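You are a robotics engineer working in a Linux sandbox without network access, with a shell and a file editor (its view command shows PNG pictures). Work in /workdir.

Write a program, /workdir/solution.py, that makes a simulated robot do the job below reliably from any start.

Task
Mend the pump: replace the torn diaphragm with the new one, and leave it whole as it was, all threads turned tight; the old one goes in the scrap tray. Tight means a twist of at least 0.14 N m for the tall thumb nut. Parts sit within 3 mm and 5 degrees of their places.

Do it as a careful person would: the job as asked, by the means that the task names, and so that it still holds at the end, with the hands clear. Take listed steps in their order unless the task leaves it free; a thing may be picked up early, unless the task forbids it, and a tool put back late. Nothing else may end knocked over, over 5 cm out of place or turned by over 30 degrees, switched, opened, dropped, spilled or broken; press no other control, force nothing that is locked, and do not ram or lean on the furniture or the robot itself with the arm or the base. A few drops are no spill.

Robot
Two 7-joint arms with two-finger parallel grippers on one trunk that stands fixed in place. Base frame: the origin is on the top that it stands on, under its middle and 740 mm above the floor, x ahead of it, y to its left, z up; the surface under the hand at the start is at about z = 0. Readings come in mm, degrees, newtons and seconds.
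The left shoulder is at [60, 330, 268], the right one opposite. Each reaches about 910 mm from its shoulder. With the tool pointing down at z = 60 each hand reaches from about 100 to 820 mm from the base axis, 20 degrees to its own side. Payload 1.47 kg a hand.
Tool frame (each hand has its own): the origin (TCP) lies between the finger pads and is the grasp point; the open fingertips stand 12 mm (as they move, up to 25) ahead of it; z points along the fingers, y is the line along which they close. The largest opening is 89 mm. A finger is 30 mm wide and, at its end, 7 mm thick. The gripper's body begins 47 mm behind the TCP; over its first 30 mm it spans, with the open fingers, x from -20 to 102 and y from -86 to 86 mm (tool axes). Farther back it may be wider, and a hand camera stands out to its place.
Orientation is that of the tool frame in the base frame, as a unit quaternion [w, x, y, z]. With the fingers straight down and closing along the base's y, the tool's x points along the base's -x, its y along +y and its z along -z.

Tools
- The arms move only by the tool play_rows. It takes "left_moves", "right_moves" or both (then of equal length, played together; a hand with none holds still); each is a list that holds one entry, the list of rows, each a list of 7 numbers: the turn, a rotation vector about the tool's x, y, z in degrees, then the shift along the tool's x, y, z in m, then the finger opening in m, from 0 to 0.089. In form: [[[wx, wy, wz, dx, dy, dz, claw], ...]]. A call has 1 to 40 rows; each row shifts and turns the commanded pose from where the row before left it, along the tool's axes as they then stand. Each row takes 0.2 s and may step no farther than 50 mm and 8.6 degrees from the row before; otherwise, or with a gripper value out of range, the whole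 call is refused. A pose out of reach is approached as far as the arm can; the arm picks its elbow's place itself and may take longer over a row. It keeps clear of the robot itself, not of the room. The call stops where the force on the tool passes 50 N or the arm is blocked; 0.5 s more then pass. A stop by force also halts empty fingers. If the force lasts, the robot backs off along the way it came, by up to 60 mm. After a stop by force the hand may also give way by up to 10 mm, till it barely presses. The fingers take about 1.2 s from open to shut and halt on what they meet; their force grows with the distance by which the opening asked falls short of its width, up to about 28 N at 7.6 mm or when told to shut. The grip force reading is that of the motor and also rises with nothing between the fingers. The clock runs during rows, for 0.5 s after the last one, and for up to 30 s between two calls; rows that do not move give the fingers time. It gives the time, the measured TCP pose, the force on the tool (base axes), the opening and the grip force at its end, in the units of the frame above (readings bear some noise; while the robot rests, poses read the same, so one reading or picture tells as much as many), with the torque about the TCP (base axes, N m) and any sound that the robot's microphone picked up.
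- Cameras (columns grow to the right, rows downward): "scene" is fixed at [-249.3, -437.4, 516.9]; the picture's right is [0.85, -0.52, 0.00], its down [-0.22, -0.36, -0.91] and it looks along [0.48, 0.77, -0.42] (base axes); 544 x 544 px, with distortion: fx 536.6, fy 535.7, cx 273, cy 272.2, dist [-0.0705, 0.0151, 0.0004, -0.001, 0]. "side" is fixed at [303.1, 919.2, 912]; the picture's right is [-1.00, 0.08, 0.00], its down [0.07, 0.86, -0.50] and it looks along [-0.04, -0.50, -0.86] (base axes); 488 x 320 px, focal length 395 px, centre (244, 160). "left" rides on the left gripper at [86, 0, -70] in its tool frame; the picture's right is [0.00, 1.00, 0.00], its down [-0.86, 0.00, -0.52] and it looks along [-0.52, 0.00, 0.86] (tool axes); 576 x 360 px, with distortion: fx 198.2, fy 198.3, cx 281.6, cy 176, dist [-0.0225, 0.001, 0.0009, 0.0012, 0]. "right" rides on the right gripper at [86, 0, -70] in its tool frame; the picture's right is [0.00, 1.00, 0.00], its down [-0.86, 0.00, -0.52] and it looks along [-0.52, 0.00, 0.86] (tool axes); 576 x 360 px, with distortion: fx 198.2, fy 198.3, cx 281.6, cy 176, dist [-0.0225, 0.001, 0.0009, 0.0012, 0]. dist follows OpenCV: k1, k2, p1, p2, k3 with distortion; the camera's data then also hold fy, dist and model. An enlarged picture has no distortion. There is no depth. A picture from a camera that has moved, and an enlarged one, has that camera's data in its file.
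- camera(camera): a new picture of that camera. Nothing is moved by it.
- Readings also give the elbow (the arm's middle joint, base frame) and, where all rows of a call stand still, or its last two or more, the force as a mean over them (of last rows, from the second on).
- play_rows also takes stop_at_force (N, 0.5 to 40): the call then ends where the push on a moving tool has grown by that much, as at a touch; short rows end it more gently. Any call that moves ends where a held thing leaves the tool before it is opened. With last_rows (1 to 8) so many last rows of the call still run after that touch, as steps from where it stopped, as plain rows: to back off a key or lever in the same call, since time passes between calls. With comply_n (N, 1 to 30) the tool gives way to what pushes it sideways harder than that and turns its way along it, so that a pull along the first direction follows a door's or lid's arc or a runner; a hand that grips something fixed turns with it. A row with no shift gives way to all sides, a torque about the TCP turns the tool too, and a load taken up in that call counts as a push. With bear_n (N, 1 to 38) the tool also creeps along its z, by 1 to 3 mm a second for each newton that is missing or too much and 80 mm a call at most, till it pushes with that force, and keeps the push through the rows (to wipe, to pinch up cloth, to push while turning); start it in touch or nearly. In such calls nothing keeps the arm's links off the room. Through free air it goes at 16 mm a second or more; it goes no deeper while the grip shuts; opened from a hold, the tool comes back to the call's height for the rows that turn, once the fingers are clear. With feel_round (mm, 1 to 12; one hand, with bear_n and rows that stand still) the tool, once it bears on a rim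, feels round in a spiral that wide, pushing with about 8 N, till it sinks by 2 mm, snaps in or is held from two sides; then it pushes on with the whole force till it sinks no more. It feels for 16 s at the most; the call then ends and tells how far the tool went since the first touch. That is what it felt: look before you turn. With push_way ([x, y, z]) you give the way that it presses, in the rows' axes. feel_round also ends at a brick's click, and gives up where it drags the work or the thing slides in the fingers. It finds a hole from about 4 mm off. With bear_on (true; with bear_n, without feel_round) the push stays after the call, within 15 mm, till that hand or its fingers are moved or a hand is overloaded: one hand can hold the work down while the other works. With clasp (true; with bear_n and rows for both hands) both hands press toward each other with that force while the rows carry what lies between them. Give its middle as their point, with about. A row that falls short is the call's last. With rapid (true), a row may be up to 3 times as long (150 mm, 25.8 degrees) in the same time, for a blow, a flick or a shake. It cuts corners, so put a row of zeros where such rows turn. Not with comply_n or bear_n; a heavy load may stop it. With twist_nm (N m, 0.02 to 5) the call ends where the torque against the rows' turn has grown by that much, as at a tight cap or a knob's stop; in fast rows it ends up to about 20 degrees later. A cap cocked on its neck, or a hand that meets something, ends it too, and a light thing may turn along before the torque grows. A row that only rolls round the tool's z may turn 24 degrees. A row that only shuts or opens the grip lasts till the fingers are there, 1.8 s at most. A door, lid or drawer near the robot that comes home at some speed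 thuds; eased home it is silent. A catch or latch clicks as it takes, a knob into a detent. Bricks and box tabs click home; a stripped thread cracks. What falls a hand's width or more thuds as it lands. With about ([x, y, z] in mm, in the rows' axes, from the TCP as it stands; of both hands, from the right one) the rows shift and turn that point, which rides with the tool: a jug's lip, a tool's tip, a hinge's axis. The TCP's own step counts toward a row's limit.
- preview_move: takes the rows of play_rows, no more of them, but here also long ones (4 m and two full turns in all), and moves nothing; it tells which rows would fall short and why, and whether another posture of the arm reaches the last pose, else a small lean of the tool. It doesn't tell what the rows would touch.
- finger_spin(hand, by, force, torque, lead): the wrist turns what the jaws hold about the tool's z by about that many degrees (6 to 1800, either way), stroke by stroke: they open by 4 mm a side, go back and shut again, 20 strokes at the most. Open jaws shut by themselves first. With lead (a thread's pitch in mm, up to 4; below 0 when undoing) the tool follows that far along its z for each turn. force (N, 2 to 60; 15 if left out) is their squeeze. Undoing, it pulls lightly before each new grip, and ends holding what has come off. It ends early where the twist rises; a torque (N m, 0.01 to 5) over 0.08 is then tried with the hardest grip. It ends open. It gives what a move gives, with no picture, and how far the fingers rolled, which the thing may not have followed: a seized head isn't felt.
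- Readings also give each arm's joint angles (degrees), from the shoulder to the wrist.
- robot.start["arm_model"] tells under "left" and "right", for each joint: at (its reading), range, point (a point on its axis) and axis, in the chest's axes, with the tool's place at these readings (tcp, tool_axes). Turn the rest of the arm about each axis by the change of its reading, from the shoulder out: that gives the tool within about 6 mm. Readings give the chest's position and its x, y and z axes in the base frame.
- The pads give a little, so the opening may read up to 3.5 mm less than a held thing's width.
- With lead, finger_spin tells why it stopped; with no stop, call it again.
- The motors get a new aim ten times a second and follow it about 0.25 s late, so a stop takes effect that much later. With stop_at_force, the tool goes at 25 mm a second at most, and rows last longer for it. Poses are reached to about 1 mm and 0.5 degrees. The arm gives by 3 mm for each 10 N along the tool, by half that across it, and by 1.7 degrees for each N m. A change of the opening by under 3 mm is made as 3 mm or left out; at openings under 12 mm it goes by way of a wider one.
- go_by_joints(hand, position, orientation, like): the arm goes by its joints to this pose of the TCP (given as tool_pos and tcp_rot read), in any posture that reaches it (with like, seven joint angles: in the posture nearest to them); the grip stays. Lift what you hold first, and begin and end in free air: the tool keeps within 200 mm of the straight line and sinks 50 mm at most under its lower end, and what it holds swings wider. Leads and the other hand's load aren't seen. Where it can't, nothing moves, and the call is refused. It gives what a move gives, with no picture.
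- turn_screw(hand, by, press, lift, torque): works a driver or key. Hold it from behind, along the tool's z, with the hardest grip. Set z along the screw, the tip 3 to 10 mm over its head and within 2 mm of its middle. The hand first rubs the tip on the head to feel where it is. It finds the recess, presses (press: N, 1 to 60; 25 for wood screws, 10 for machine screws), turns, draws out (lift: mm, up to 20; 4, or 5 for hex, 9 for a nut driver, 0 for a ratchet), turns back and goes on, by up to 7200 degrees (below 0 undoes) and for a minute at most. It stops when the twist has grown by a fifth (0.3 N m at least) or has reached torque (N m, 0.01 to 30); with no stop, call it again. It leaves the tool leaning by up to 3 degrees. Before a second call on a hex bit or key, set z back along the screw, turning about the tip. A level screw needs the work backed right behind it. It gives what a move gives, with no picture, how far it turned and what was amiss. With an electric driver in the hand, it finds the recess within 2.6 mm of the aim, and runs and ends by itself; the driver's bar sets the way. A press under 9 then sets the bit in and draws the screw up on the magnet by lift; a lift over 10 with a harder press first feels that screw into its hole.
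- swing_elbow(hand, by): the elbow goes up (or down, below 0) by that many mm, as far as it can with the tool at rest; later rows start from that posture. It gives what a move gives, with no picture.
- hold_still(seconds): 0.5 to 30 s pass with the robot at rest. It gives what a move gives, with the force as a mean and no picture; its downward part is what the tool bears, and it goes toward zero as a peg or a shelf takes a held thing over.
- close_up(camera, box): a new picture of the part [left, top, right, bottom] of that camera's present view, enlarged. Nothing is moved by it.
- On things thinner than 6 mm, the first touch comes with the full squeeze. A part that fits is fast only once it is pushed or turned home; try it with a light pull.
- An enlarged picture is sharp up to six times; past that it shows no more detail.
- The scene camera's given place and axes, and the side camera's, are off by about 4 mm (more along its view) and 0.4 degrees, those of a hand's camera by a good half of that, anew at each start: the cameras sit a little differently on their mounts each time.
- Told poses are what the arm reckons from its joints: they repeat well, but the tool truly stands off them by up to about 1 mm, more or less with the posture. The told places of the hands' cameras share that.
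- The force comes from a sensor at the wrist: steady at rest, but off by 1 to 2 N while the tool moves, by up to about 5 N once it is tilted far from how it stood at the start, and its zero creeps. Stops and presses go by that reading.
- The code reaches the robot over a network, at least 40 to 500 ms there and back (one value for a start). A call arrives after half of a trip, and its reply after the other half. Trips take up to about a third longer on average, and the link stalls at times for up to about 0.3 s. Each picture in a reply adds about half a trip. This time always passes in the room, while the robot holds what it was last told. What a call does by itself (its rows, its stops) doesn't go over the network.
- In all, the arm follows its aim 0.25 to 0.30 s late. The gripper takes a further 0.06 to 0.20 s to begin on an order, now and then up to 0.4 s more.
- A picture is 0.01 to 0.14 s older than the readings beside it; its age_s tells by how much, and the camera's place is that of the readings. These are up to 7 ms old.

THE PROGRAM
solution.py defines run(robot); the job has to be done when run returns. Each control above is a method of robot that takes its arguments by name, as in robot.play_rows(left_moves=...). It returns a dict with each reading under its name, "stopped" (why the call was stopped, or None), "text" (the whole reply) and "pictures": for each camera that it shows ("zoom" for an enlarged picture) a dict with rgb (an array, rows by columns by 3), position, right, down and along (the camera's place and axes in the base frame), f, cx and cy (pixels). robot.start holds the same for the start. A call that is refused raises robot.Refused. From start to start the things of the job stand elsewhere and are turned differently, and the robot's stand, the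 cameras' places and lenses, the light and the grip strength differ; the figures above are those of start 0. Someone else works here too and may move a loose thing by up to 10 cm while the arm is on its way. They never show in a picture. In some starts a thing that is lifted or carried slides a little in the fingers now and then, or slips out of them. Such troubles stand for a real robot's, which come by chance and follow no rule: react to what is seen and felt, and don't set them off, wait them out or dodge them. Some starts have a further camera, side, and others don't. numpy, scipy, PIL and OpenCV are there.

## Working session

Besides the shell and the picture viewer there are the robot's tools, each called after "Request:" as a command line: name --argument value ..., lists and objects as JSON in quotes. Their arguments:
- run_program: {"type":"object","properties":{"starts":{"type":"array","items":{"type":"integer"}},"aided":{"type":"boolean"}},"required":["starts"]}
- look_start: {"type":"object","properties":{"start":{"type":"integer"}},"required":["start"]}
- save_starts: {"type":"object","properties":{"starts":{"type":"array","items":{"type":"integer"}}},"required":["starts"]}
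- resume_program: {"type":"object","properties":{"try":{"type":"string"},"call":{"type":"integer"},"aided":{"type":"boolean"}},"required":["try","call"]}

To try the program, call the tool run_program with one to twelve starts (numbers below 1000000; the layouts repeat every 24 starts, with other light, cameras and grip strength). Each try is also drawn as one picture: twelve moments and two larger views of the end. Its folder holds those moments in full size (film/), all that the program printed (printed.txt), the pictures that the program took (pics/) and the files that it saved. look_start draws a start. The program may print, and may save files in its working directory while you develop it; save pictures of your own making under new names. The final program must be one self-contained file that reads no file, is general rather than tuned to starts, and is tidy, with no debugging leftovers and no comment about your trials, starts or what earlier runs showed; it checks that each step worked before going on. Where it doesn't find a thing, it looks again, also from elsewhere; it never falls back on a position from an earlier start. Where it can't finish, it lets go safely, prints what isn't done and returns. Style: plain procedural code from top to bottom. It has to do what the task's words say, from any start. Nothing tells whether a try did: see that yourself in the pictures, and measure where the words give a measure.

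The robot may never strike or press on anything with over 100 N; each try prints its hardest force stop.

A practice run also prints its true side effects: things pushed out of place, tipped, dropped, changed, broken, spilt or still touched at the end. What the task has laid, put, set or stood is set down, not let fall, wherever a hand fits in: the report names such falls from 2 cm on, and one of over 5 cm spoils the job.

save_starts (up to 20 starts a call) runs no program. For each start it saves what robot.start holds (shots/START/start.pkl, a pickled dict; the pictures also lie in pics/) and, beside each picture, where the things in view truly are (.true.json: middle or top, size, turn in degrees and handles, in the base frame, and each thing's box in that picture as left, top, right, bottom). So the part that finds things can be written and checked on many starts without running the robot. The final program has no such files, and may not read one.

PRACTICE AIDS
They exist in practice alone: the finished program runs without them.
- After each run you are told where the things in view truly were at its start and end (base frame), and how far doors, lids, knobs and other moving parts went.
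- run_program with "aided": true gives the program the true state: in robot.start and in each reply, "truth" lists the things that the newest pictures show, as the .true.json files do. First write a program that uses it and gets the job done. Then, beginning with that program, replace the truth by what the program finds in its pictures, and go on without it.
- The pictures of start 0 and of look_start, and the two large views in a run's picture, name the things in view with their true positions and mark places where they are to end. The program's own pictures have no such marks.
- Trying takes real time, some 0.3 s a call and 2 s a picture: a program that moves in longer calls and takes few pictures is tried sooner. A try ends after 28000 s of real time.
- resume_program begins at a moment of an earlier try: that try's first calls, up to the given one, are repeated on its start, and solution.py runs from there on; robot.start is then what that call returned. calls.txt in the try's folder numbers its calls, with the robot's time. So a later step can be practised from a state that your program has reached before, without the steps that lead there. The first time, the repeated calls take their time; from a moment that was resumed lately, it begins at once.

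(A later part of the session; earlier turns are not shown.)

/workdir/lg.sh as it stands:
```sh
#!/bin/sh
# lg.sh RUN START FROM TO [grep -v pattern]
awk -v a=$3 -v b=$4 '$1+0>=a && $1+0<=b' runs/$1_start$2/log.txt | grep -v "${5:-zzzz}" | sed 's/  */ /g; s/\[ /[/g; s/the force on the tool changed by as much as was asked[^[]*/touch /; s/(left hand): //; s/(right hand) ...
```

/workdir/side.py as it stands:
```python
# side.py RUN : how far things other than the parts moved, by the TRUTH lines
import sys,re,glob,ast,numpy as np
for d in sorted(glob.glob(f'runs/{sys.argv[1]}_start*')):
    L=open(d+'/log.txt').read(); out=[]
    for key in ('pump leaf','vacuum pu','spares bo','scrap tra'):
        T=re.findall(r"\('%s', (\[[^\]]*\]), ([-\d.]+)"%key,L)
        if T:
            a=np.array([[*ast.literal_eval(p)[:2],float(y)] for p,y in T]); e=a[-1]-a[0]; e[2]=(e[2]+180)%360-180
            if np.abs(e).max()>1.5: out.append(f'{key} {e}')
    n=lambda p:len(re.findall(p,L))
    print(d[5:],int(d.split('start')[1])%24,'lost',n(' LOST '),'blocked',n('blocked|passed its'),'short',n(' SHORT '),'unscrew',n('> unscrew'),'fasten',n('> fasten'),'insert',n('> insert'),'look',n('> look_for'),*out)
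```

Request:
run_program --starts '[2453,2464,2482,2483,2484,2485,2489,2475,2492,2477,2488,2487]' --aided true

```text
start 2453: the program ran to its end; ended at 516 s after 324 calls; force stops 0; side effects: none; picture: runs/028_start2453/film.png
truly, at the start (base frame, mm): vacuum pump middle [147.0, -99.0, 78.0], turned 80.0 degrees; new diaphragm middle [198.0, 96.0, 25.0], turned 81.0 degrees; valve plate middle [157.0, -40.0, 119.0], turned 80.0 degrees; pump head middle [159.0, -33.0, 139.0], turned 80.0 degrees; tall thumb nut middle [119.0, -33.0, 154.0], turned 80.0 degrees; tall thumb nut middle [167.0, -78.0, 154.0], turned 80.0 degrees; tall thumb nut middle [180.0, -8.0, 154.0], turned 80.0 degrees; scrap top [231.0, -621.0, 4.0], turned 75.0 degrees; spares board middle [198.0, 96.0, 9.0], turned 81.0 degrees; scrap tray middle [231.0, -621.0, 13.0], turned 75.0 degrees
truly, at the end (base frame, mm): vacuum pump middle [147.0, -99.0, 78.0], turned 80.0 degrees; new diaphragm middle [198.0, 96.0, 25.0], turned 81.0 degrees; valve plate middle [157.0, -40.0, 119.0], turned 80.0 degrees; pump head middle [-281.0, 97.0, 18.0], turned 143.0 degrees; tall thumb nut middle [74.0, 127.0, 13.0], turned -46.0 degrees; tall thumb nut middle [252.0, -113.0, 13.0], turned 43.0 degrees; tall thumb nut middle [86.0, 68.0, 13.0], turned -12.0 degrees; scrap top [231.0, -621.0, 4.0], turned 75.0 degrees; pump leaflet middle [-203.0, -303.0, 133.0], turned 110.0 degrees
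Stopped: the hand can't get at the valve plate. Not done: take off the valve plate, scrap the torn diaphragm, fit the new diaphragm, fit the valve plate, fit the pump head, fit the first nut, fit the second nut, fit the third nut

start 2464: the program ran to its end; ended at 934 s after 515 calls; force stops 0; side effects: none; picture: runs/028_start2464/film.png
truly, at the start (base frame, mm): vacuum pump middle [175.0, -153.0, 78.0], turned 106.0 degrees; new diaphragm middle [158.0, 155.0, 25.0], turned 108.0 degrees; valve plate middle [159.0, -95.0, 119.0], turned 106.0 degrees; pump head middle [157.0, -88.0, 139.0], turned 106.0 degrees; tall thumb nut middle [121.0, -105.0, 154.0], turned 106.0 degrees; tall thumb nut middle [184.0, -125.0, 154.0], turned 106.0 degrees; tall thumb nut middle [165.0, -56.0, 154.0], turned 106.0 degrees; scrap top [199.0, -583.0, 4.0], turned 92.0 degrees; scrap tray middle [199.0, -583.0, 13.0], turned 92.0 degrees
truly, at the end (base frame, mm): vacuum pump middle [175.0, -153.0, 78.0], turned 106.0 degrees; new diaphragm middle [157.0, -95.0, 107.0], turned 96.0 degrees; valve plate middle [158.0, -95.0, 119.0], turned 106.0 degrees; pump head middle [156.0, -88.0, 139.0], turned 106.0 degrees; tall thumb nut middle [121.0, -106.0, 154.0], turned -7.0 degrees; tall thumb nut middle [184.0, -124.0, 154.0], turned -75.0 degrees; tall thumb nut middle [164.0, -56.0, 154.0], turned -53.0 degrees; torn diaphragm middle [197.0, -585.0, 11.0], turned -18.0 degrees; scrap top [199.0, -583.0, 4.0], turned 92.0 degrees; spares board middle [158.0, 155.0, 9.0], turned 108.0 degrees
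The pump is mended and the torn diaphragm lies in the scrap tray.

start 2482: the program ran to its end; ended at 881 s after 449 calls; force stops 0; side effects: none; picture: runs/028_start2482/film.png
truly, at the start (base frame, mm): vacuum pump middle [221.0, 83.0, 78.0], turned -111.0 degrees; new diaphragm middle [78.0, -144.0, 25.0], turned -66.0 degrees; valve plate middle [199.0, 28.0, 119.0], turned -111.0 degrees; pump head middle [197.0, 21.0, 139.0], turned -111.0 degrees; tall thumb nut middle [236.0, 13.0, 154.0], turned -111.0 degrees; tall thumb nut middle [197.0, 67.0, 154.0], turned -111.0 degrees; tall thumb nut middle [171.0, 1.0, 154.0], turned -111.0 degrees; scrap top [10.0, 572.0, 4.0], turned -119.0 degrees; pump leaflet middle [477.0, 286.0, 133.0], turned -94.0 degrees
truly, at the end (base frame, mm): vacuum pump middle [221.0, 84.0, 78.0], turned -111.0 degrees; new diaphragm middle [200.0, 28.0, 107.0], turned -18.0 degrees; valve plate middle [199.0, 29.0, 119.0], turned -111.0 degrees; pump head middle [197.0, 21.0, 139.0], turned -111.0 degrees; tall thumb nut middle [236.0, 14.0, 154.0], turned 121.0 degrees; tall thumb nut middle [197.0, 67.0, 154.0], turned 42.0 degrees; tall thumb nut middle [171.0, 1.0, 154.0], turned 30.0 degrees; torn diaphragm middle [10.0, 574.0, 11.0], turned 55.0 degrees; scrap top [10.0, 572.0, 4.0], turned -119.0 degrees; spares board middle [78.0, -144.0, 9.0], turned -66.0 degrees; pump leaflet middle [477.0, 286.0, 133.0], turned -94.0 degrees
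The pump is mended and the torn diaphragm lies in the scrap tray.

start 2483: the program ran to its end; ended at 1060 s after 533 calls; force stops 0; side effects: none; picture: runs/028_start2483/film.png
truly, at the start (base frame, mm): vacuum pump middle [259.0, 190.0, 78.0], turned -140.0 degrees; new diaphragm middle [-108.0, 113.0, 25.0], turned -152.0 degrees; valve plate middle [213.0, 151.0, 119.0], turned -140.0 degrees; pump head middle [207.0, 146.0, 139.0], turned -140.0 degrees; tall thumb nut middle [238.0, 121.0, 154.0], turned -140.0 degrees; tall thumb nut middle [229.0, 186.0, 154.0], turned -140.0 degrees; tall thumb nut middle [175.0, 141.0, 154.0], turned -140.0 degrees; scrap top [474.0, 606.0, 4.0], turned -128.0 degrees; pump leaflet middle [456.0, 86.0, 133.0], turned -126.0 degrees; scrap tray middle [474.0, 606.0, 13.0], turned -128.0 degrees
truly, at the end (base frame, mm): vacuum pump middle [259.0, 190.0, 78.0], turned -140.0 degrees; new diaphragm middle [213.0, 150.0, 107.0], turned -66.0 degrees; valve plate middle [214.0, 151.0, 119.0], turned -140.0 degrees; pump head middle [207.0, 146.0, 139.0], turned -140.0 degrees; tall thumb nut middle [238.0, 121.0, 154.0], turned 48.0 degrees; tall thumb nut middle [230.0, 186.0, 154.0], turned 37.0 degrees; tall thumb nut middle [175.0, 141.0, 154.0], turned -126.0 degrees; torn diaphragm middle [474.0, 608.0, 11.0], turned -58.0 degrees; scrap top [475.0, 606.0, 4.0], turned -128.0 degrees; pump leaflet middle [456.0, 86.0, 133.0], turned -126.0 degrees; spares board middle [-108.0, 113.0, 9.0], turned -152.0 degrees
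The pump is mended and the torn diaphragm lies in the scrap tray.

start 2484: the program ran to its end; ended at 999 s after 483 calls; force stops 0; side effects: none; picture: runs/028_start2484/film.png
truly, at the start (base frame, mm): vacuum pump middle [320.0, 357.0, 78.0], turned -81.0 degrees; new diaphragm middle [-131.0, 109.0, 25.0], turned -137.0 degrees; valve plate middle [330.0, 298.0, 119.0], turned -81.0 degrees; pump head middle [331.0, 291.0, 139.0], turned -81.0 degrees; tall thumb nut middle [368.0, 304.0, 154.0], turned -81.0 degrees; tall thumb nut middle [308.0, 330.0, 154.0], turned -81.0 degrees; tall thumb nut middle [319.0, 261.0, 154.0], turned -81.0 degrees; scrap top [469.0, 595.0, 4.0], turned -149.0 degrees; pump leaflet middle [391.0, 56.0, 133.0], turned -138.0 degrees; scrap tray middle [469.0, 595.0, 13.0], turned -149.0 degrees
truly, at the end (base frame, mm): vacuum pump middle [320.0, 357.0, 78.0], turned -81.0 degrees; new diaphragm middle [330.0, 298.0, 107.0], turned -15.0 degrees; valve plate middle [330.0, 299.0, 119.0], turned -81.0 degrees; pump head middle [332.0, 290.0, 139.0], turned -81.0 degrees; tall thumb nut middle [368.0, 304.0, 154.0], turned 67.0 degrees; tall thumb nut middle [308.0, 330.0, 154.0], turned 93.0 degrees; tall thumb nut middle [320.0, 260.0, 154.0], turned 4.0 degrees; torn diaphragm middle [469.0, 596.0, 11.0], turned -40.0 degrees; scrap top [470.0, 595.0, 4.0], turned -149.0 degrees; pump leaflet middle [391.0, 56.0, 133.0], turned -138.0 degrees; scrap tray middle [470.0, 595.0, 13.0], turned -149.0 degrees
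The pump is mended and the torn diaphragm lies in the scrap tray.

start 2485: the program ran to its end; ended at 973 s after 456 calls; force stops 0; side effects: none; picture: runs/028_start2485/film.png
truly, at the start (base frame, mm): vacuum pump middle [252.0, 364.0, 78.0], turned -72.0 degrees; new diaphragm middle [-133.0, 162.0, 25.0], turned -133.0 degrees; valve plate middle [271.0, 306.0, 119.0], turned -72.0 degrees; pump head middle [273.0, 299.0, 139.0], turned -72.0 degrees; tall thumb nut middle [308.0, 318.0, 154.0], turned -72.0 degrees; tall thumb nut middle [244.0, 335.0, 154.0], turned -72.0 degrees; tall thumb nut middle [265.0, 268.0, 154.0], turned -72.0 degrees; scrap top [446.0, 627.0, 4.0], turned -116.0 degrees; pump leaflet middle [466.0, 80.0, 133.0], turned -120.0 degrees; scrap tray middle [446.0, 627.0, 13.0], turned -116.0 degrees
truly, at the end (base frame, mm): vacuum pump middle [253.0, 364.0, 78.0], turned -72.0 degrees; new diaphragm middle [272.0, 307.0, 107.0], turned 12.0 degrees; valve plate middle [271.0, 306.0, 119.0], turned -73.0 degrees; pump head middle [273.0, 299.0, 139.0], turned -72.0 degrees; tall thumb nut middle [308.0, 318.0, 154.0], turned 119.0 degrees; tall thumb nut middle [244.0, 335.0, 154.0], turned 129.0 degrees; tall thumb nut middle [266.0, 268.0, 154.0], turned 133.0 degrees; torn diaphragm middle [446.0, 627.0, 11.0], turned -36.0 degrees; scrap top [446.0, 628.0, 4.0], turned -116.0 degrees; pump leaflet middle [466.0, 80.0, 133.0], turned -120.0 degrees
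The pump is mended and the torn diaphragm lies in the scrap tray.

start 2489: the program ran to its end; ended at 929 s after 468 calls; force stops 0; side effects: none; picture: runs/028_start2489/film.png
truly, at the start (base frame, mm): vacuum pump middle [248.0, 274.0, 78.0], turned -113.0 degrees; new diaphragm middle [-122.0, 97.0, 25.0], turned -136.0 degrees; valve plate middle [225.0, 219.0, 119.0], turned -113.0 degrees; pump head middle [222.0, 212.0, 139.0], turned -113.0 degrees; tall thumb nut middle [261.0, 203.0, 154.0], turned -113.0 degrees; tall thumb nut middle [223.0, 258.0, 154.0], turned -113.0 degrees; tall thumb nut middle [196.0, 193.0, 154.0], turned -113.0 degrees; scrap top [395.0, 667.0, 4.0], turned -130.0 degrees; pump leaflet middle [501.0, 135.0, 133.0], turned -117.0 degrees; scrap tray middle [395.0, 667.0, 13.0], turned -130.0 degrees
truly, at the end (base frame, mm): vacuum pump middle [248.0, 274.0, 78.0], turned -113.0 degrees; new diaphragm middle [224.0, 220.0, 107.0], turned -58.0 degrees; valve plate middle [225.0, 219.0, 119.0], turned -113.0 degrees; pump head middle [221.0, 212.0, 139.0], turned -113.0 degrees; tall thumb nut middle [260.0, 204.0, 154.0], turned 144.0 degrees; tall thumb nut middle [223.0, 258.0, 154.0], turned 30.0 degrees; tall thumb nut middle [195.0, 193.0, 154.0], turned 26.0 degrees; torn diaphragm middle [391.0, 669.0, 11.0], turned -28.0 degrees; scrap top [395.0, 667.0, 4.0], turned -130.0 degrees; pump leaflet middle [501.0, 135.0, 133.0], turned -117.0 degrees
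The pump is mended and the torn diaphragm lies in the scrap tray.

start 2475: the program ran to its end; ended at 2017 s after 853 calls; force stops 0; side effects: none; picture: runs/028_start2475/film.png
truly, at the start (base frame, mm): vacuum pump middle [196.0, 204.0, 78.0], turned -177.0 degrees; new diaphragm middle [-137.0, 106.0, 25.0], turned -118.0 degrees; valve plate middle [136.0, 201.0, 119.0], turned -177.0 degrees; pump head middle [129.0, 201.0, 139.0], turned -177.0 degrees; tall thumb nut middle [138.0, 162.0, 154.0], turned -177.0 degrees; tall thumb nut middle [171.0, 219.0, 154.0], turned -177.0 degrees; tall thumb nut middle [100.0, 216.0, 154.0], turned -177.0 degrees; scrap top [429.0, 645.0, 4.0], turned -122.0 degrees; pump leaflet middle [428.0, 41.0, 133.0], turned -139.0 degrees
truly, at the end (base frame, mm): vacuum pump middle [186.0, 210.0, 78.0], turned -178.0 degrees; new diaphragm middle [126.0, 207.0, 107.0], turned -40.0 degrees; valve plate middle [126.0, 208.0, 119.0], turned -178.0 degrees; pump head middle [118.0, 207.0, 139.0], turned -178.0 degrees; tall thumb nut middle [128.0, 168.0, 154.0], turned -123.0 degrees; tall thumb nut middle [161.0, 225.0, 154.0], turned -24.0 degrees; tall thumb nut middle [90.0, 222.0, 154.0], turned -156.0 degrees; torn diaphragm middle [429.0, 645.0, 11.0], turned -79.0 degrees; scrap top [429.0, 645.0, 4.0], turned -122.0 degrees; spares board middle [-137.0, 106.0, 9.0], turned -117.0 degrees; pump leaflet middle [428.0, 41.0, 133.0], turned -139.0 degrees
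The pump is mended and the torn diaphragm lies in the scrap tray.

start 2492: the program ran to its end; ended at 1212 s after 493 calls; force stops 0; side effects: none; picture: runs/028_start2492/film.png
truly, at the start (base frame, mm): vacuum pump middle [270.0, 272.0, 78.0], turned -171.0 degrees; new diaphragm middle [-244.0, 40.0, 25.0], turned -137.0 degrees; valve plate middle [211.0, 263.0, 119.0], turned -171.0 degrees; pump head middle [203.0, 261.0, 139.0], turned -171.0 degrees; tall thumb nut middle [217.0, 224.0, 154.0], turned -171.0 degrees; tall thumb nut middle [243.0, 285.0, 154.0], turned -171.0 degrees; tall thumb nut middle [173.0, 273.0, 154.0], turned -171.0 degrees; scrap top [315.0, 559.0, 4.0], turned -130.0 degrees; pump leaflet middle [337.0, -38.0, 133.0], turned -133.0 degrees; scrap tray middle [315.0, 559.0, 13.0], turned -130.0 degrees
truly, at the end (base frame, mm): vacuum pump middle [270.0, 272.0, 78.0], turned -170.0 degrees; new diaphragm middle [211.0, 262.0, 107.0], turned -11.0 degrees; valve plate middle [211.0, 262.0, 119.0], turned -171.0 degrees; pump head middle [203.0, 260.0, 139.0], turned -170.0 degrees; tall thumb nut middle [217.0, 224.0, 154.0], turned 14.0 degrees; tall thumb nut middle [243.0, 284.0, 154.0], turned 9.0 degrees; tall thumb nut middle [173.0, 272.0, 154.0], turned 35.0 degrees; torn diaphragm middle [314.0, 559.0, 11.0], turned -110.0 degrees; scrap top [315.0, 559.0, 4.0], turned -130.0 degrees; pump leaflet middle [337.0, -38.0, 133.0], turned -133.0 degrees
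The pump is mended and the torn diaphragm lies in the scrap tray.

start 2477: the program ran to its end; ended at 601 s after 320 calls; force stops 0; side effects: none; picture: runs/028_start2477/film.png
truly, at the start (base frame, mm): vacuum pump middle [147.0, -99.0, 78.0], turned 80.0 degrees; new diaphragm middle [198.0, 96.0, 25.0], turned 81.0 degrees; valve plate middle [157.0, -40.0, 119.0], turned 80.0 degrees; pump head middle [159.0, -33.0, 139.0], turned 80.0 degrees; tall thumb nut middle [119.0, -33.0, 154.0], turned 80.0 degrees; tall thumb nut middle [167.0, -78.0, 154.0], turned 80.0 degrees; tall thumb nut middle [180.0, -8.0, 154.0], turned 80.0 degrees; scrap top [231.0, -621.0, 4.0], turned 75.0 degrees; spares board middle [198.0, 96.0, 9.0], turned 81.0 degrees
truly, at the end (base frame, mm): vacuum pump middle [147.0, -99.0, 78.0], turned 80.0 degrees; new diaphragm middle [158.0, -40.0, 107.0], turned 86.0 degrees; valve plate middle [246.0, 329.0, 14.0], turned 32.0 degrees; pump head middle [-244.0, 97.0, 18.0], turned 140.0 degrees; tall thumb nut middle [73.0, 92.0, 13.0], turned -150.0 degrees; tall thumb nut middle [254.0, -111.0, 13.0], turned -160.0 degrees; tall thumb nut middle [97.0, 164.0, 13.0], turned -64.0 degrees; torn diaphragm middle [230.0, -622.0, 11.0], turned -56.0 degrees; scrap top [231.0, -621.0, 4.0], turned 75.0 degrees; spares board middle [198.0, 96.0, 9.0], turned 81.0 degrees
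Stopped: the hand can't get at the valve plate. Not done: fit the valve plate, fit the pump head, fit the first nut, fit the second nut, fit the third nut

start 2488: the program ran to its end; ended at 962 s after 521 calls; force stops 0; side effects: none; picture: runs/028_start2488/film.png
truly, at the start (base frame, mm): vacuum pump middle [175.0, -153.0, 78.0], turned 106.0 degrees; new diaphragm middle [158.0, 155.0, 25.0], turned 108.0 degrees; valve plate middle [159.0, -95.0, 119.0], turned 106.0 degrees; pump head middle [157.0, -88.0, 139.0], turned 106.0 degrees; tall thumb nut middle [121.0, -105.0, 154.0], turned 106.0 degrees; tall thumb nut middle [184.0, -125.0, 154.0], turned 106.0 degrees; tall thumb nut middle [165.0, -56.0, 154.0], turned 106.0 degrees; scrap top [199.0, -583.0, 4.0], turned 92.0 degrees; spares board middle [158.0, 155.0, 9.0], turned 108.0 degrees; scrap tray middle [199.0, -583.0, 13.0], turned 92.0 degrees
truly, at the end (base frame, mm): vacuum pump middle [175.0, -153.0, 78.0], turned 105.0 degrees; new diaphragm middle [160.0, -94.0, 107.0], turned 96.0 degrees; valve plate middle [159.0, -95.0, 119.0], turned 106.0 degrees; pump head middle [157.0, -87.0, 139.0], turned 106.0 degrees; tall thumb nut middle [121.0, -105.0, 154.0], turned 5.0 degrees; tall thumb nut middle [184.0, -124.0, 154.0], turned 42.0 degrees; tall thumb nut middle [165.0, -56.0, 154.0], turned -87.0 degrees; torn diaphragm middle [197.0, -583.0, 11.0], turned -18.0 degrees; scrap top [199.0, -583.0, 4.0], turned 92.0 degrees; spares board middle [158.0, 155.0, 9.0], turned 108.0 degrees
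The pump is mended and the torn diaphragm lies in the scrap tray.

start 2487: the program ran to its end; ended at 540 s after 361 calls; force stops 0; side effects: none; picture: runs/028_start2487/film.png
truly, at the start (base frame, mm): vacuum pump middle [157.0, -141.0, 78.0], turned 84.0 degrees; new diaphragm middle [254.0, 185.0, 25.0], turned 112.0 degrees; valve plate middle [164.0, -82.0, 119.0], turned 84.0 degrees; pump head middle [165.0, -74.0, 139.0], turned 84.0 degrees; tall thumb nut middle [125.0, -77.0, 154.0], turned 84.0 degrees; tall thumb nut middle [176.0, -119.0, 154.0], turned 84.0 degrees; tall thumb nut middle [184.0, -48.0, 154.0], turned 84.0 degrees; scrap top [133.0, -488.0, 4.0], turned 57.0 degrees; scrap tray middle [133.0, -488.0, 13.0], turned 57.0 degrees; spares board middle [254.0, 185.0, 9.0], turned 112.0 degrees
truly, at the end (base frame, mm): vacuum pump middle [157.0, -141.0, 78.0], turned 84.0 degrees; new diaphragm middle [254.0, 185.0, 25.0], turned 112.0 degrees; valve plate middle [-316.0, 76.0, 14.0], turned 118.0 degrees; pump head middle [-103.0, -569.0, 18.0], turned -110.0 degrees; tall thumb nut middle [163.0, 86.0, 13.0], turned -99.0 degrees; tall thumb nut middle [236.0, 37.0, 13.0], turned -26.0 degrees; tall thumb nut middle [80.0, 110.0, 13.0], turned -92.0 degrees; torn diaphragm middle [164.0, -82.0, 107.0], turned 84.0 degrees; scrap top [133.0, -488.0, 4.0], turned 57.0 degrees; pump leaflet middle [-228.0, -246.0, 133.0], turned 72.0 degrees
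Stopped: the hand can't get at the torn diaphragm. Not done: scrap the torn diaphragm, fit the new diaphragm, fit the valve plate, fit the pump head, fit the first nut, fit the second nut, fit the third nut
```

```bash
cd /workdir; python3 side.py 028; W=170 ./lg.sh 028 2453 425 520 "refine\|locate \|pic call" | head -30; echo; W=170 ./lg.sh 028 2477 560 602 "refine\|locate \|pic call" | head -14
```

```text
028_start2453 5 lost 0 blocked 0 short 0 unscrew 4 fasten 0 insert 0 look 3
028_start2464 16 lost 0 blocked 0 short 0 unscrew 3 fasten 3 insert 6 look 3
028_start2475 3 lost 2 blocked 0 short 34 unscrew 4 fasten 4 insert 10 look 6 vacuum pu [-10.   6.  -1.]
028_start2477 5 lost 0 blocked 0 short 0 unscrew 3 fasten 0 insert 1 look 4
028_start2482 10 lost 0 blocked 0 short 0 unscrew 3 fasten 3 insert 6 look 3
028_start2483 11 lost 0 blocked 1 short 2 unscrew 3 fasten 3 insert 6 look 4
028_start2484 12 lost 0 blocked 0 short 0 unscrew 3 fasten 3 insert 6 look 4
028_start2485 13 lost 0 blocked 0 short 0 unscrew 3 fasten 3 insert 6 look 3
028_start2487 15 lost 0 blocked 0 short 0 unscrew 3 fasten 0 insert 0 look 3
028_start2488 16 lost 0 blocked 0 short 0 unscrew 3 fasten 3 insert 6 look 4
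028_start2489 17 lost 0 blocked 0 short 0 unscrew 3 fasten 3 insert 6 look 3
028_start2492 20 lost 0 blocked 0 short 0 unscrew 3 fasten 3 insert 6 look 3
 430.1 TURNED 6.67 dev 1.2 J [54. -23. 14. 146. 6. 57. 115.]
 432.4 unscrew -> None 
 432.4 > pick_up third nut
 434.9 approach <(6, 5)> 30 [0. 0. 0. 0. 0. 0.] False -> [179.3 -9.05 173.75 29.68 0. ] 
 438.4 lower [179.69 -8.92 173.68 29.29 0. ] 5 -> 174.10 
 440.9 lower [179.69 -8.92 182.68 29.29 0. ] 5 -> 182.80 
 442.4 pick_up -> True 
 442.4 > park
 448.1 approach <(780, 5)> 30 -> [84.81 67.25 26. 101.43 0. ] 
 451.6 STOP row 10 touch [86.1 67.7 26.9] F [0.3 -0.4 0.4] T 0.0 w 21.5
 451.6 lower [84.81 67.25 16. 101.43 0. ] -> 26.90 
 454.1 locate_nut [84.81 67.25 0. 151.43] 12 -> ([85.68 67.51 0. 0. ], 0.87, 0) 
 454.1 locate_nut [84.81 67.25 18. 151.43] 12 -> ([84.81 71.25 18. 290. ], 0.52, 76) 
 454.1 park -> None cpu1.1
 454.1 take_off -> None cpu1.7
 454.1 > take_off pump head
 454.1 > pick_up pump head
 458.6 approach <(12, 5)> 70 <(12,)> False -> [156.81 -40.75 168.18 79.29 0. ] 
 463.1 lower [156.95 -40.77 167.79 79.58 0. ] 5 -> 167.80 
 466.4 pick_up -> True 
 466.4 > park
 477.6 approach <(260, 5)> 30 -> [-275.05 91.23 46.5 143.5 0. ] cpu2.6
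 480.8 STOP row 8 touch [-273.6 91.9 53.6] F [0.4 -0.3 -2.7] T 0.01 w 25.9
 480.8 lower [-275.05 91.23 36.5 143.5 0. ] -> 53.60 
 483.5 park -> None cpu2.8
 483.5 take_off -> None cpu3.1
 483.5 > take_off valve plate
 483.5 > pick_up valve plate
 494.6 STRAIGHT 124 -> [124. 21. 4. 110. -2. 49. -14.]
 494.6 PREVIEW 26 row 3.. (row 3: the arm would meet the robot's body; short by 31.0 mm and 0.0 degrees; another posture of the arm reaches the last pose)

 563.4 approach -> [234.16 221.15 130. 140. 0. ] 
 563.4 look_for -> True cpu3.1
 563.4 approach <(8, 5)> 55 <(8,)> False -> None 
 563.4 pick_up -> False cpu3.6
 563.4 > pick_up valve plate
 567.2 approach <(576, 5)> 55 <(576,)> True -> None cpu17.0
 567.2 approach <(576, 5)> 55 <(576,)> True -> None cpu16.4
 601.1 approach -> [188.04 -66.43 330.31 140. 0. ] 
 601.1 END cpu 66
```

```bash
cd /workdir && wc -l src/*.py && cat src/c_motion.py
```

```text
  151 src/a_shapes.py
  314 src/b_vision.py
  338 src/c_motion.py
  739 src/d_job.py
   85 src/z_debug.py
 1627 total


# ---------------------------------------------------------------- moving

BASES = {"left": np.array([60, 330]), "right": np.array([60, -330])}
TRUNK = [disc(45, 0, 60, None, (-30, 0)), block(120, 50, 0, 125, None, (-10, 0)),
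         *[disc(26, z, z + 60, None, (14 - 0.21 * z, 0)) for z in range(120, 780, 60)],
         *[disc(radius, 0, top, None, at) for at in BASES.values() for radius, top in ((66, 15), (40, 330))]]
FINGER_TIP = 24
SHORT = "fell short"


class Unfinished(Exception):
    """A step that can't be done."""


def call(bot, tool, **arguments):
    """Use a tool of the robot, keep its readings, and notice if the load has left the jaws."""
    reply = getattr(bot.robot, tool)(**arguments)
    if "left_tool_pos" in reply:
        before, bot.reply = reading(bot, "tool_pos"), reply
        if bot.held and reading(bot, "gripper_width") < 0.6 * PARTS[bot.held].width:
            place = reading(bot, "tool_pos") if reply.get("stopped") else before
            bot.at[bot.held] = np.array([*place[:2], 0, 0])
            bot.astray.add(bot.held)
            bot.fallen.add(bot.held)
            bot.held = None
    return reply


def reading(bot, name):
    return np.array(bot.reply[f"{bot.hand}_{name}"], float)


def measured(bot):
    return reading(bot, "tool_pos"), Rotation.from_quat(np.roll(reading(bot, "tcp_rot"), -1)).as_matrix()


def tool_axes(pose):
    return spin(pose[3]) @ Rotation.from_euler("y", pose[4], degrees=True).as_matrix() @ np.diag([1, -1, -1])


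def here(bot):
    place, axes = bot.aim
    return np.array([*place, bearing(axes[:, 1]) + 90, np.degrees(np.arctan2(-axes[2, 0], -axes[2, 2]))])


def downward(bot):
    """Straight down in the tool's axes, taking the hand's lean to the nearest step of 4 degrees."""
    upright, leaning = unit(4 * np.round(here(bot)[4] / 4))
    return np.array([leaning, 0, upright])


def above(pose, height):
    return pose + np.array([0, 0, height, 0, 0])


def after_row(aim, row):
    return aim[0] + aim[1] @ row[3:6] * 1000, aim[1] @ Rotation.from_rotvec(row[:3], degrees=True).as_matrix()


def rows_through(bot, poses):
    rows, aim = [], bot.aim
    for pose in poses:
        turn = Rotation.from_matrix(aim[1].T @ tool_axes(pose)).as_rotvec(degrees=True)
        shift = aim[1].T @ (pose[:3] - aim[0]) / 1000
        rows.append([*turn.round(1).tolist(), *shift.round(4).tolist(), bot.opening / 1000])
        aim = after_row(aim, rows[-1])
    return rows


def play(bot, rows, **options):
    """Play rows and keep track of the commanded pose. Gives the reason if they were stopped or fell short."""
    for first in range(0, len(rows), 40):
        stopped = call(bot, "play_rows", **{f"{bot.hand}_moves": [rows[first:first + 40]]}, **options)["stopped"]
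        for row in rows[first:first + 40]:
            bot.aim = after_row(bot.aim, row)
        place, axes = measured(bot)
        off = Rotation.from_matrix(axes.T @ bot.aim[1]).magnitude()
        if stopped or np.linalg.norm(place - bot.aim[0]) > 4 or off > np.radians(2):
            bot.aim = place, axes
            return stopped or SHORT
    return None


def set_jaws(bot, opening):
    if opening != bot.opening:
        bot.opening = opening
        play(bot, [[0] * 6 + [opening / 1000]])


def effort(poses, step):
    """The rows needed from the first pose to each of the others."""
    change = np.diff(poses, axis=0)
    rows = np.maximum(np.linalg.norm(change[:, :3], axis=1) / step, np.linalg.norm(change[:, 3:], axis=1) / 7.8)
    return np.concatenate([[0], np.cumsum(rows + 1e-6)])


def paced(poses, step):
    rows = effort(poses, step)
    times = np.linspace(0, rows[-1], int(rows[-1]) + 2)[1:]
    return list(np.array([np.interp(times, rows, column) for column in np.transpose(poses)]).T)


def move(bot, pose, step=25, **options):
    start = here(bot)
    start[3] = pose[3] + wrap(start[3] - pose[3])
    return play(bot, rows_through(bot, paced([start, pose], step)), **options)


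def lower(bot, pose, force=4):
    """Go straight to a pose over or under the hand, slowly, up to a touch. Gives the height reached."""
    stopped = move(bot, pose, 4, stop_at_force=force)
    height = reading(bot, "tool_pos")[2]
    if stopped and "row's line" in stopped:
        bot.aim = np.array([*pose[:2], height]), tool_axes(pose)
    return height


def by_joints(bot, goal, share=1):
    """Go by the joints to a polar pose, with the arm that share of the way toward one upright plane."""
    pose, side, now = unpolar(bot, goal), 1 if bot.hand == "left" else -1, reading(bot, "joint angles")
    flat = now * [0, 1, 0, 1, 0, 1, 0] + side * np.array([-goal[0], 0, 0, 0, 0, 0, goal[3]])
    try:
        call(bot, "go_by_joints", hand=bot.hand, position=pose[:3].tolist(), like=(now + share * (flat - now)).tolist(),
             orientation=np.roll(Rotation.from_matrix(tool_axes(pose)).as_quat(), 1).tolist())
    except bot.robot.Refused:
        return False
    bot.aim = measured(bot)
    return True


def straighten(bot):
    """Rows let the elbow drift to the side and stops blur the aim: set both right, with the tool in its place."""
    pose, drift = polar_here(bot), abs(reading(bot, "joint angles")[2])
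    amiss = drift > 20 or np.linalg.norm(reading(bot, "tool_pos") - bot.aim[0]) > 1.6
    for left in range(int(drift / 20) + amiss, 0, -1):
        by_joints(bot, pose, 1 / left)


def in_reach(bot, poses):
    """How many of the poses the arm gets through from its posture, and whether any posture reaches the last."""
    picks = np.unique(np.linspace(0, len(poses) - 1, 40).round().astype(int))
    text = call(bot, "preview_move", **{f"{bot.hand}_moves": [rows_through(bot, np.array(poses)[picks])]})["text"]
    short = re.search(r"short.*?row (\d+)", text, re.S)
    return np.append(0, picks + 1)[int(short[1]) - 1] if short else len(poses), "no clear posture" not in text


def polar(bot, poses):
    """Hand poses as [bearing, distance, z, roll, lean] about the arm's base; at no roll the camera is outermost."""
    offset = poses[..., :2] - BASES[bot.hand]
    return np.stack([bearing(offset), np.linalg.norm(offset, axis=-1), poses[..., 2],
                     wrap(poses[..., 3] - bearing(offset)), poses[..., 4]], -1)


def unpolar(bot, poses):
    xy = BASES[bot.hand] + poses[..., 1:2] * unit(poses[..., 0])
    return np.concatenate([xy, poses[..., 2:3], poses[..., :1] + poses[..., 3:4], poses[..., 4:]], -1)


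def polar_here(bot):
    now = polar(bot, here(bot))
    wrist = reading(bot, "joint angles")[6] * (1 if bot.hand == "left" else -1)
    now[3] = wrist + wrap(now[3] - wrist)
    return now


def pinch(point, yaw, lean=0):
    """The hand's pose with the TCP at a point; when leaning, with the fingertips where they would be without."""
    upright, leaning = unit(lean)
    height = point[2] + FINGER_TIP * (upright - 1) + 10 * abs(leaning)
    return np.array([*(point[:2] + FINGER_TIP * leaning * unit(yaw)), height, yaw, lean])


def rolled(bot, point, lean=0, rolls=range(-150, 151, 15)):
    return [pinch(point, bearing(point[:2] - BASES[bot.hand]) + roll, lean) for roll in rolls]


def most_slide(part):
    """How far a part can slide down in the jaws before they lose it."""
    return part.shape[-1].high + FINGER_TIP - part.grip


def hand_balls(bot):
    """Balls [x, y, z, radius] round the hand and its load, wherever that may have slid, with z up from the TCP."""
    half = (PARTS[bot.held].width if bot.held else bot.opening) / 2
    balls = [(x, side * y, z, radius) for side in (-1, 1) for x, y, z, radius in (
        *[(x, half + 3.5, -19, 5) for x in (-10, 0, 10)], (-7, half + 8, 2, 10), (7, half + 8, 2, 10),
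        (0, half + 10, 25, 18), (0, half + 22, 52, 22), (0, 25, 100, 45), (0, 25, 150, 45), (78, 18, 76, 30))]
    balls += [(-35, 0, 115, 35), (45, 0, 130, 40), (0, 0, 205, 48), (0, 0, 260, 52), (0, 0, 300, 48)]
    if bot.held:
        part = PARTS[bot.held]
        reach = max(s.radius for s in part.shape) - 10
        spots = [*(reach * unit(np.arange(0, 360, 30 if reach > 5 else 360))),
                 *[(spin(-bot.held_yaw) @ [s.x, s.y, 0])[:2] for s in part.shape if np.hypot(s.x, s.y) > reach + 10]]
        balls += [(*spot, 10 - depth, 10) for spot in spots for depth in (part.grip, part.grip + most_slide(part))]
    return np.array(balls, float)


def forearm(bot, poses):
    """Points from the elbow to the wrist of an arm in one upright plane, and whether its joints allow that."""
    flange = poses[..., :2] + 247 * unit(poses[..., 4])[..., 1:] * unit(poses[..., 3]) - BASES[bot.hand]
    tilt = poses[..., 4] * unit(poses[..., 3] - bearing(flange))[..., 0]
    wrist = np.stack([np.linalg.norm(flange, axis=-1), poses[..., 2] + 247 * unit(poses[..., 4])[..., 0] - 268], -1) \
        - 76 * unit(-tilt)
    stretch = np.linalg.norm(wrist, axis=-1)
    elbow = 298 * unit(bearing(wrist) + np.degrees(np.arccos(np.clip(
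        (stretch ** 2 + 298 ** 2 - 351 ** 2) / (2 * 298 * stretch), -1, 1))))
    arm = elbow[..., None, :] + np.linspace(0, 1, 6)[:, None] * (wrist - elbow)[..., None, :]
    points = np.concatenate([BASES[bot.hand] + arm[..., :1] * unit(bearing(flange))[..., None, :], arm[..., 1:] + 268], -1)
    return points, (139 < stretch) & (stretch < 635) & (bearing(wrist - elbow) + tilt > -168)


def clearance(bot, poses, skip=()):
    """The least room that the hand, its load and the forearm have at each pose; below zero where out of reach.

    Walls may stand at the table's back and ends.
    """
    x, y, z, radii = hand_balls(bot).T
    (cos, sin), (upright, leaning) = (np.moveaxis(unit(poses[..., k, None]), -1, 0) for k in (3, 4))
    x, z = x * upright + z * leaning, z * upright - x * leaning
    centres = poses[..., None, :3] + np.stack([x * cos - y * sin, x * sin + y * cos, z], -1)
    arm, allowed = forearm(bot, poses)
    other = "right" if bot.hand == "left" else "left"
    *at, height = bot.reply[f"{other}_tool_pos"]
    idle = [disc(70, 150, 1000, None, BASES[other]), disc(100, height - 20, 1000, None, at)]
    room = np.minimum((gap(TRUNK + idle, centres) - np.minimum(radii, np.maximum(radii - 10, 20))).min(-1),
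                      gap(TRUNK[:-4] + idle, arm).min(-1) - 45)
    centres, radii = np.concatenate([centres, arm[..., 3:, :]], -2), np.append(radii, [55, 55, 60])
    room = np.minimum(room, (centres[..., 2] - radii)[..., radii > 20].min(-1))
    along, across, _ = np.moveaxis(to_local(bot.table, centres), -1, 0)
    to_walls = np.minimum(TABLE[0].half_x - np.abs(along), TABLE[0].half_y + across) - 50
    room = np.minimum(room, (to_walls - radii).min(-1))
    for name, pose in bot.at.items():
        if name not in skip and name != bot.held:
            room = np.minimum(room, (gap(SHAPES[name], to_local(pose, centres)) - radii).min(-1) - 5)
    return np.where(allowed, room, -100)


def best_heights(bot, track, start, goal):
    """The cheapest heights along a level track: few steps, room to spare, and a load kept low."""
    floor = 25 + (PARTS[bot.held].grip if bot.held else 30)
    levels = np.unique([start, goal, *np.arange(floor, 400, 30)])
    poses = np.repeat(track[:, None], len(levels), 1)
    poses[..., 2] = levels
    room = np.where(levels < floor, -100, clearance(bot, poses))
    for end, height in ((0, start), (-1, goal)):
        straight_up = (levels >= height) & (levels <= height + 60)
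        room[end, straight_up] = np.maximum(room[end, straight_up], 1)
    toll = 2 * np.maximum(25 - room, 0) + (0.2 if bot.held else 0.002) * levels
    climb = np.abs(levels[:, None] - levels)
    costs, steps = np.where(levels == start, 0, np.inf), []
    for free, price in zip(room > 0, toll):
        blocked = np.cumsum(~free)
        open_way = (blocked[:, None] == blocked) & free[:, None] & free
        total = costs[:, None] + np.where(open_way, climb + 50 * (climb > 0) + np.maximum(price[:, None], price), np.inf)
        steps.append(total.argmin(0))
        costs = total.min(0)
    chosen = [np.flatnonzero(levels == goal)[0]]
    for step in steps[::-1]:
        chosen.append(step[chosen[-1]])
    return costs[chosen[0]], levels[chosen[::-1]]


def routes(bot, goal):
    """Clear ways to a pose round the arm's base, the best first, each a list of level and upright legs."""
    start, end, found = polar_here(bot), polar(bot, goal), []
    share = np.array([0, *np.linspace(0, 1, 41), 1])
    detours = [(None, 1), *[(via, 0.3) for via in (185, 250, 330, 430)], *[(via, 0.025) for via in (165, 205, 260)]]
    for (distance, ramp), roll in itertools.product(detours, (None, -90, -40, 40, 90)):
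        track = start + share[:, None] * (end - start)
        track[:, 2], track[1:-1, 4] = 0, max(start[4], end[4])
        for k, via, part in ((1, distance, ramp), (3, roll, 0.3)):
            if via is not None:
                track[:, k] += np.minimum(np.minimum(share, 1 - share) / part, 1) * (via - track[:, k])
        track = unpolar(bot, track)
        length = 40 * effort(track, 40)[-1]
        if found and length > min(cost for cost, _ in found) + 150:
            continue
        track = np.array([track[0], *paced(track, 25)])
        cost, heights = best_heights(bot, track, start[2], end[2])
        legs = [[above(track[0], heights[0])]]
        for pose, old, new in zip(track, heights, heights[1:]):
            legs[-1].append(above(pose, old))
            if new != old:
                legs += [[above(pose, old), above(pose, new)], [above(pose, new)]]
        if cost < np.inf:
            found.append((cost + length, [leg for leg in legs if effort([leg[0], *leg], 1)[-1] > 0.05]))
    return [legs for _, legs in sorted(found, key=lambda route: route[0])]


def advance(bot, goal, hover):
    """Go toward a pose over a goal: as far as the arm's posture allows, and no more than 45 degrees round the base.

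    Gives "there", "on the way", "held up" or "no way". If the arm meets something, it backs off the way it came.
    """
    load = bot.held
    straighten(bot)
    for legs in routes(bot, above(goal, hover))[:4]:
        poses = [pose for leg in legs for pose in [*paced(leg, 32 if bot.held else 42), leg[-1]]]
        swing = np.abs(polar(bot, np.array([here(bot), *poses]))[1:, 0] - polar_here(bot)[0])
        stretch = np.sum(swing <= swing[-1] / np.ceil(swing[-1] / 45) + 4) if poses and swing[-1] > 45 else len(poses)
        reached, reachable = in_reach(bot, [*poses, above(goal, hover), goal])
        if reached == len(poses) + 2 or reachable and reached > 6:
            count = stretch if reached == len(poses) + 2 else min(stretch, reached - 3)
            stopped = play(bot, rows_through(bot, poses[:count]))
            if stopped not in (None, SHORT) and bot.held == load:
                passed = np.linalg.norm(np.delete(poses[:count] - here(bot), 3, 1), axis=1).argmin()
                for back in (2, 4):
                    move(bot, poses[max(passed - back, 0)])
                return "no way"
            if stopped or count < stretch:
                return "held up"
            return "there" if count == len(poses) else "on the way"
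        if not reachable:
            break
    return "no way"


def approach(bot, goals, hover=0, skip=(), prices=0, squeeze=False):
    """Go over the handiest of the goals that the hand can get down to, or just squeeze into. Gives that goal, or None."""
    goals = np.array(goals)
    room = np.minimum(clearance(bot, goals, skip) + 5 * squeeze, clearance(bot, above(goals, hover)))
    rolls = polar(bot, goals)[:, 3]
    costs = prices + 0.3 * np.abs(rolls - polar_here(bot)[3]) + np.maximum(np.abs(rolls) - 110, 0) \
        + 3 * np.maximum(25 - room, 0)
    costs[(room <= 0) | (np.abs(rolls) > 165)] = np.inf
    load, fails = bot.held, np.zeros(len(goals))
    while fails.sum() < 16 and costs.min() < np.inf and bot.held == load:
        best = costs.argmin()
        outcome = advance(bot, goals[best], hover)
        if outcome == "there":
            return goals[best]
        fails[best] += {"on the way": 0.05, "held up": 0.3, "no way": 1}[outcome]
        if fails[best] >= 1:
            costs[best] = np.inf
            costs += 60 * (np.linalg.norm(goals[:, :3] - goals[best, :3], axis=1) < 80)
    return None
```

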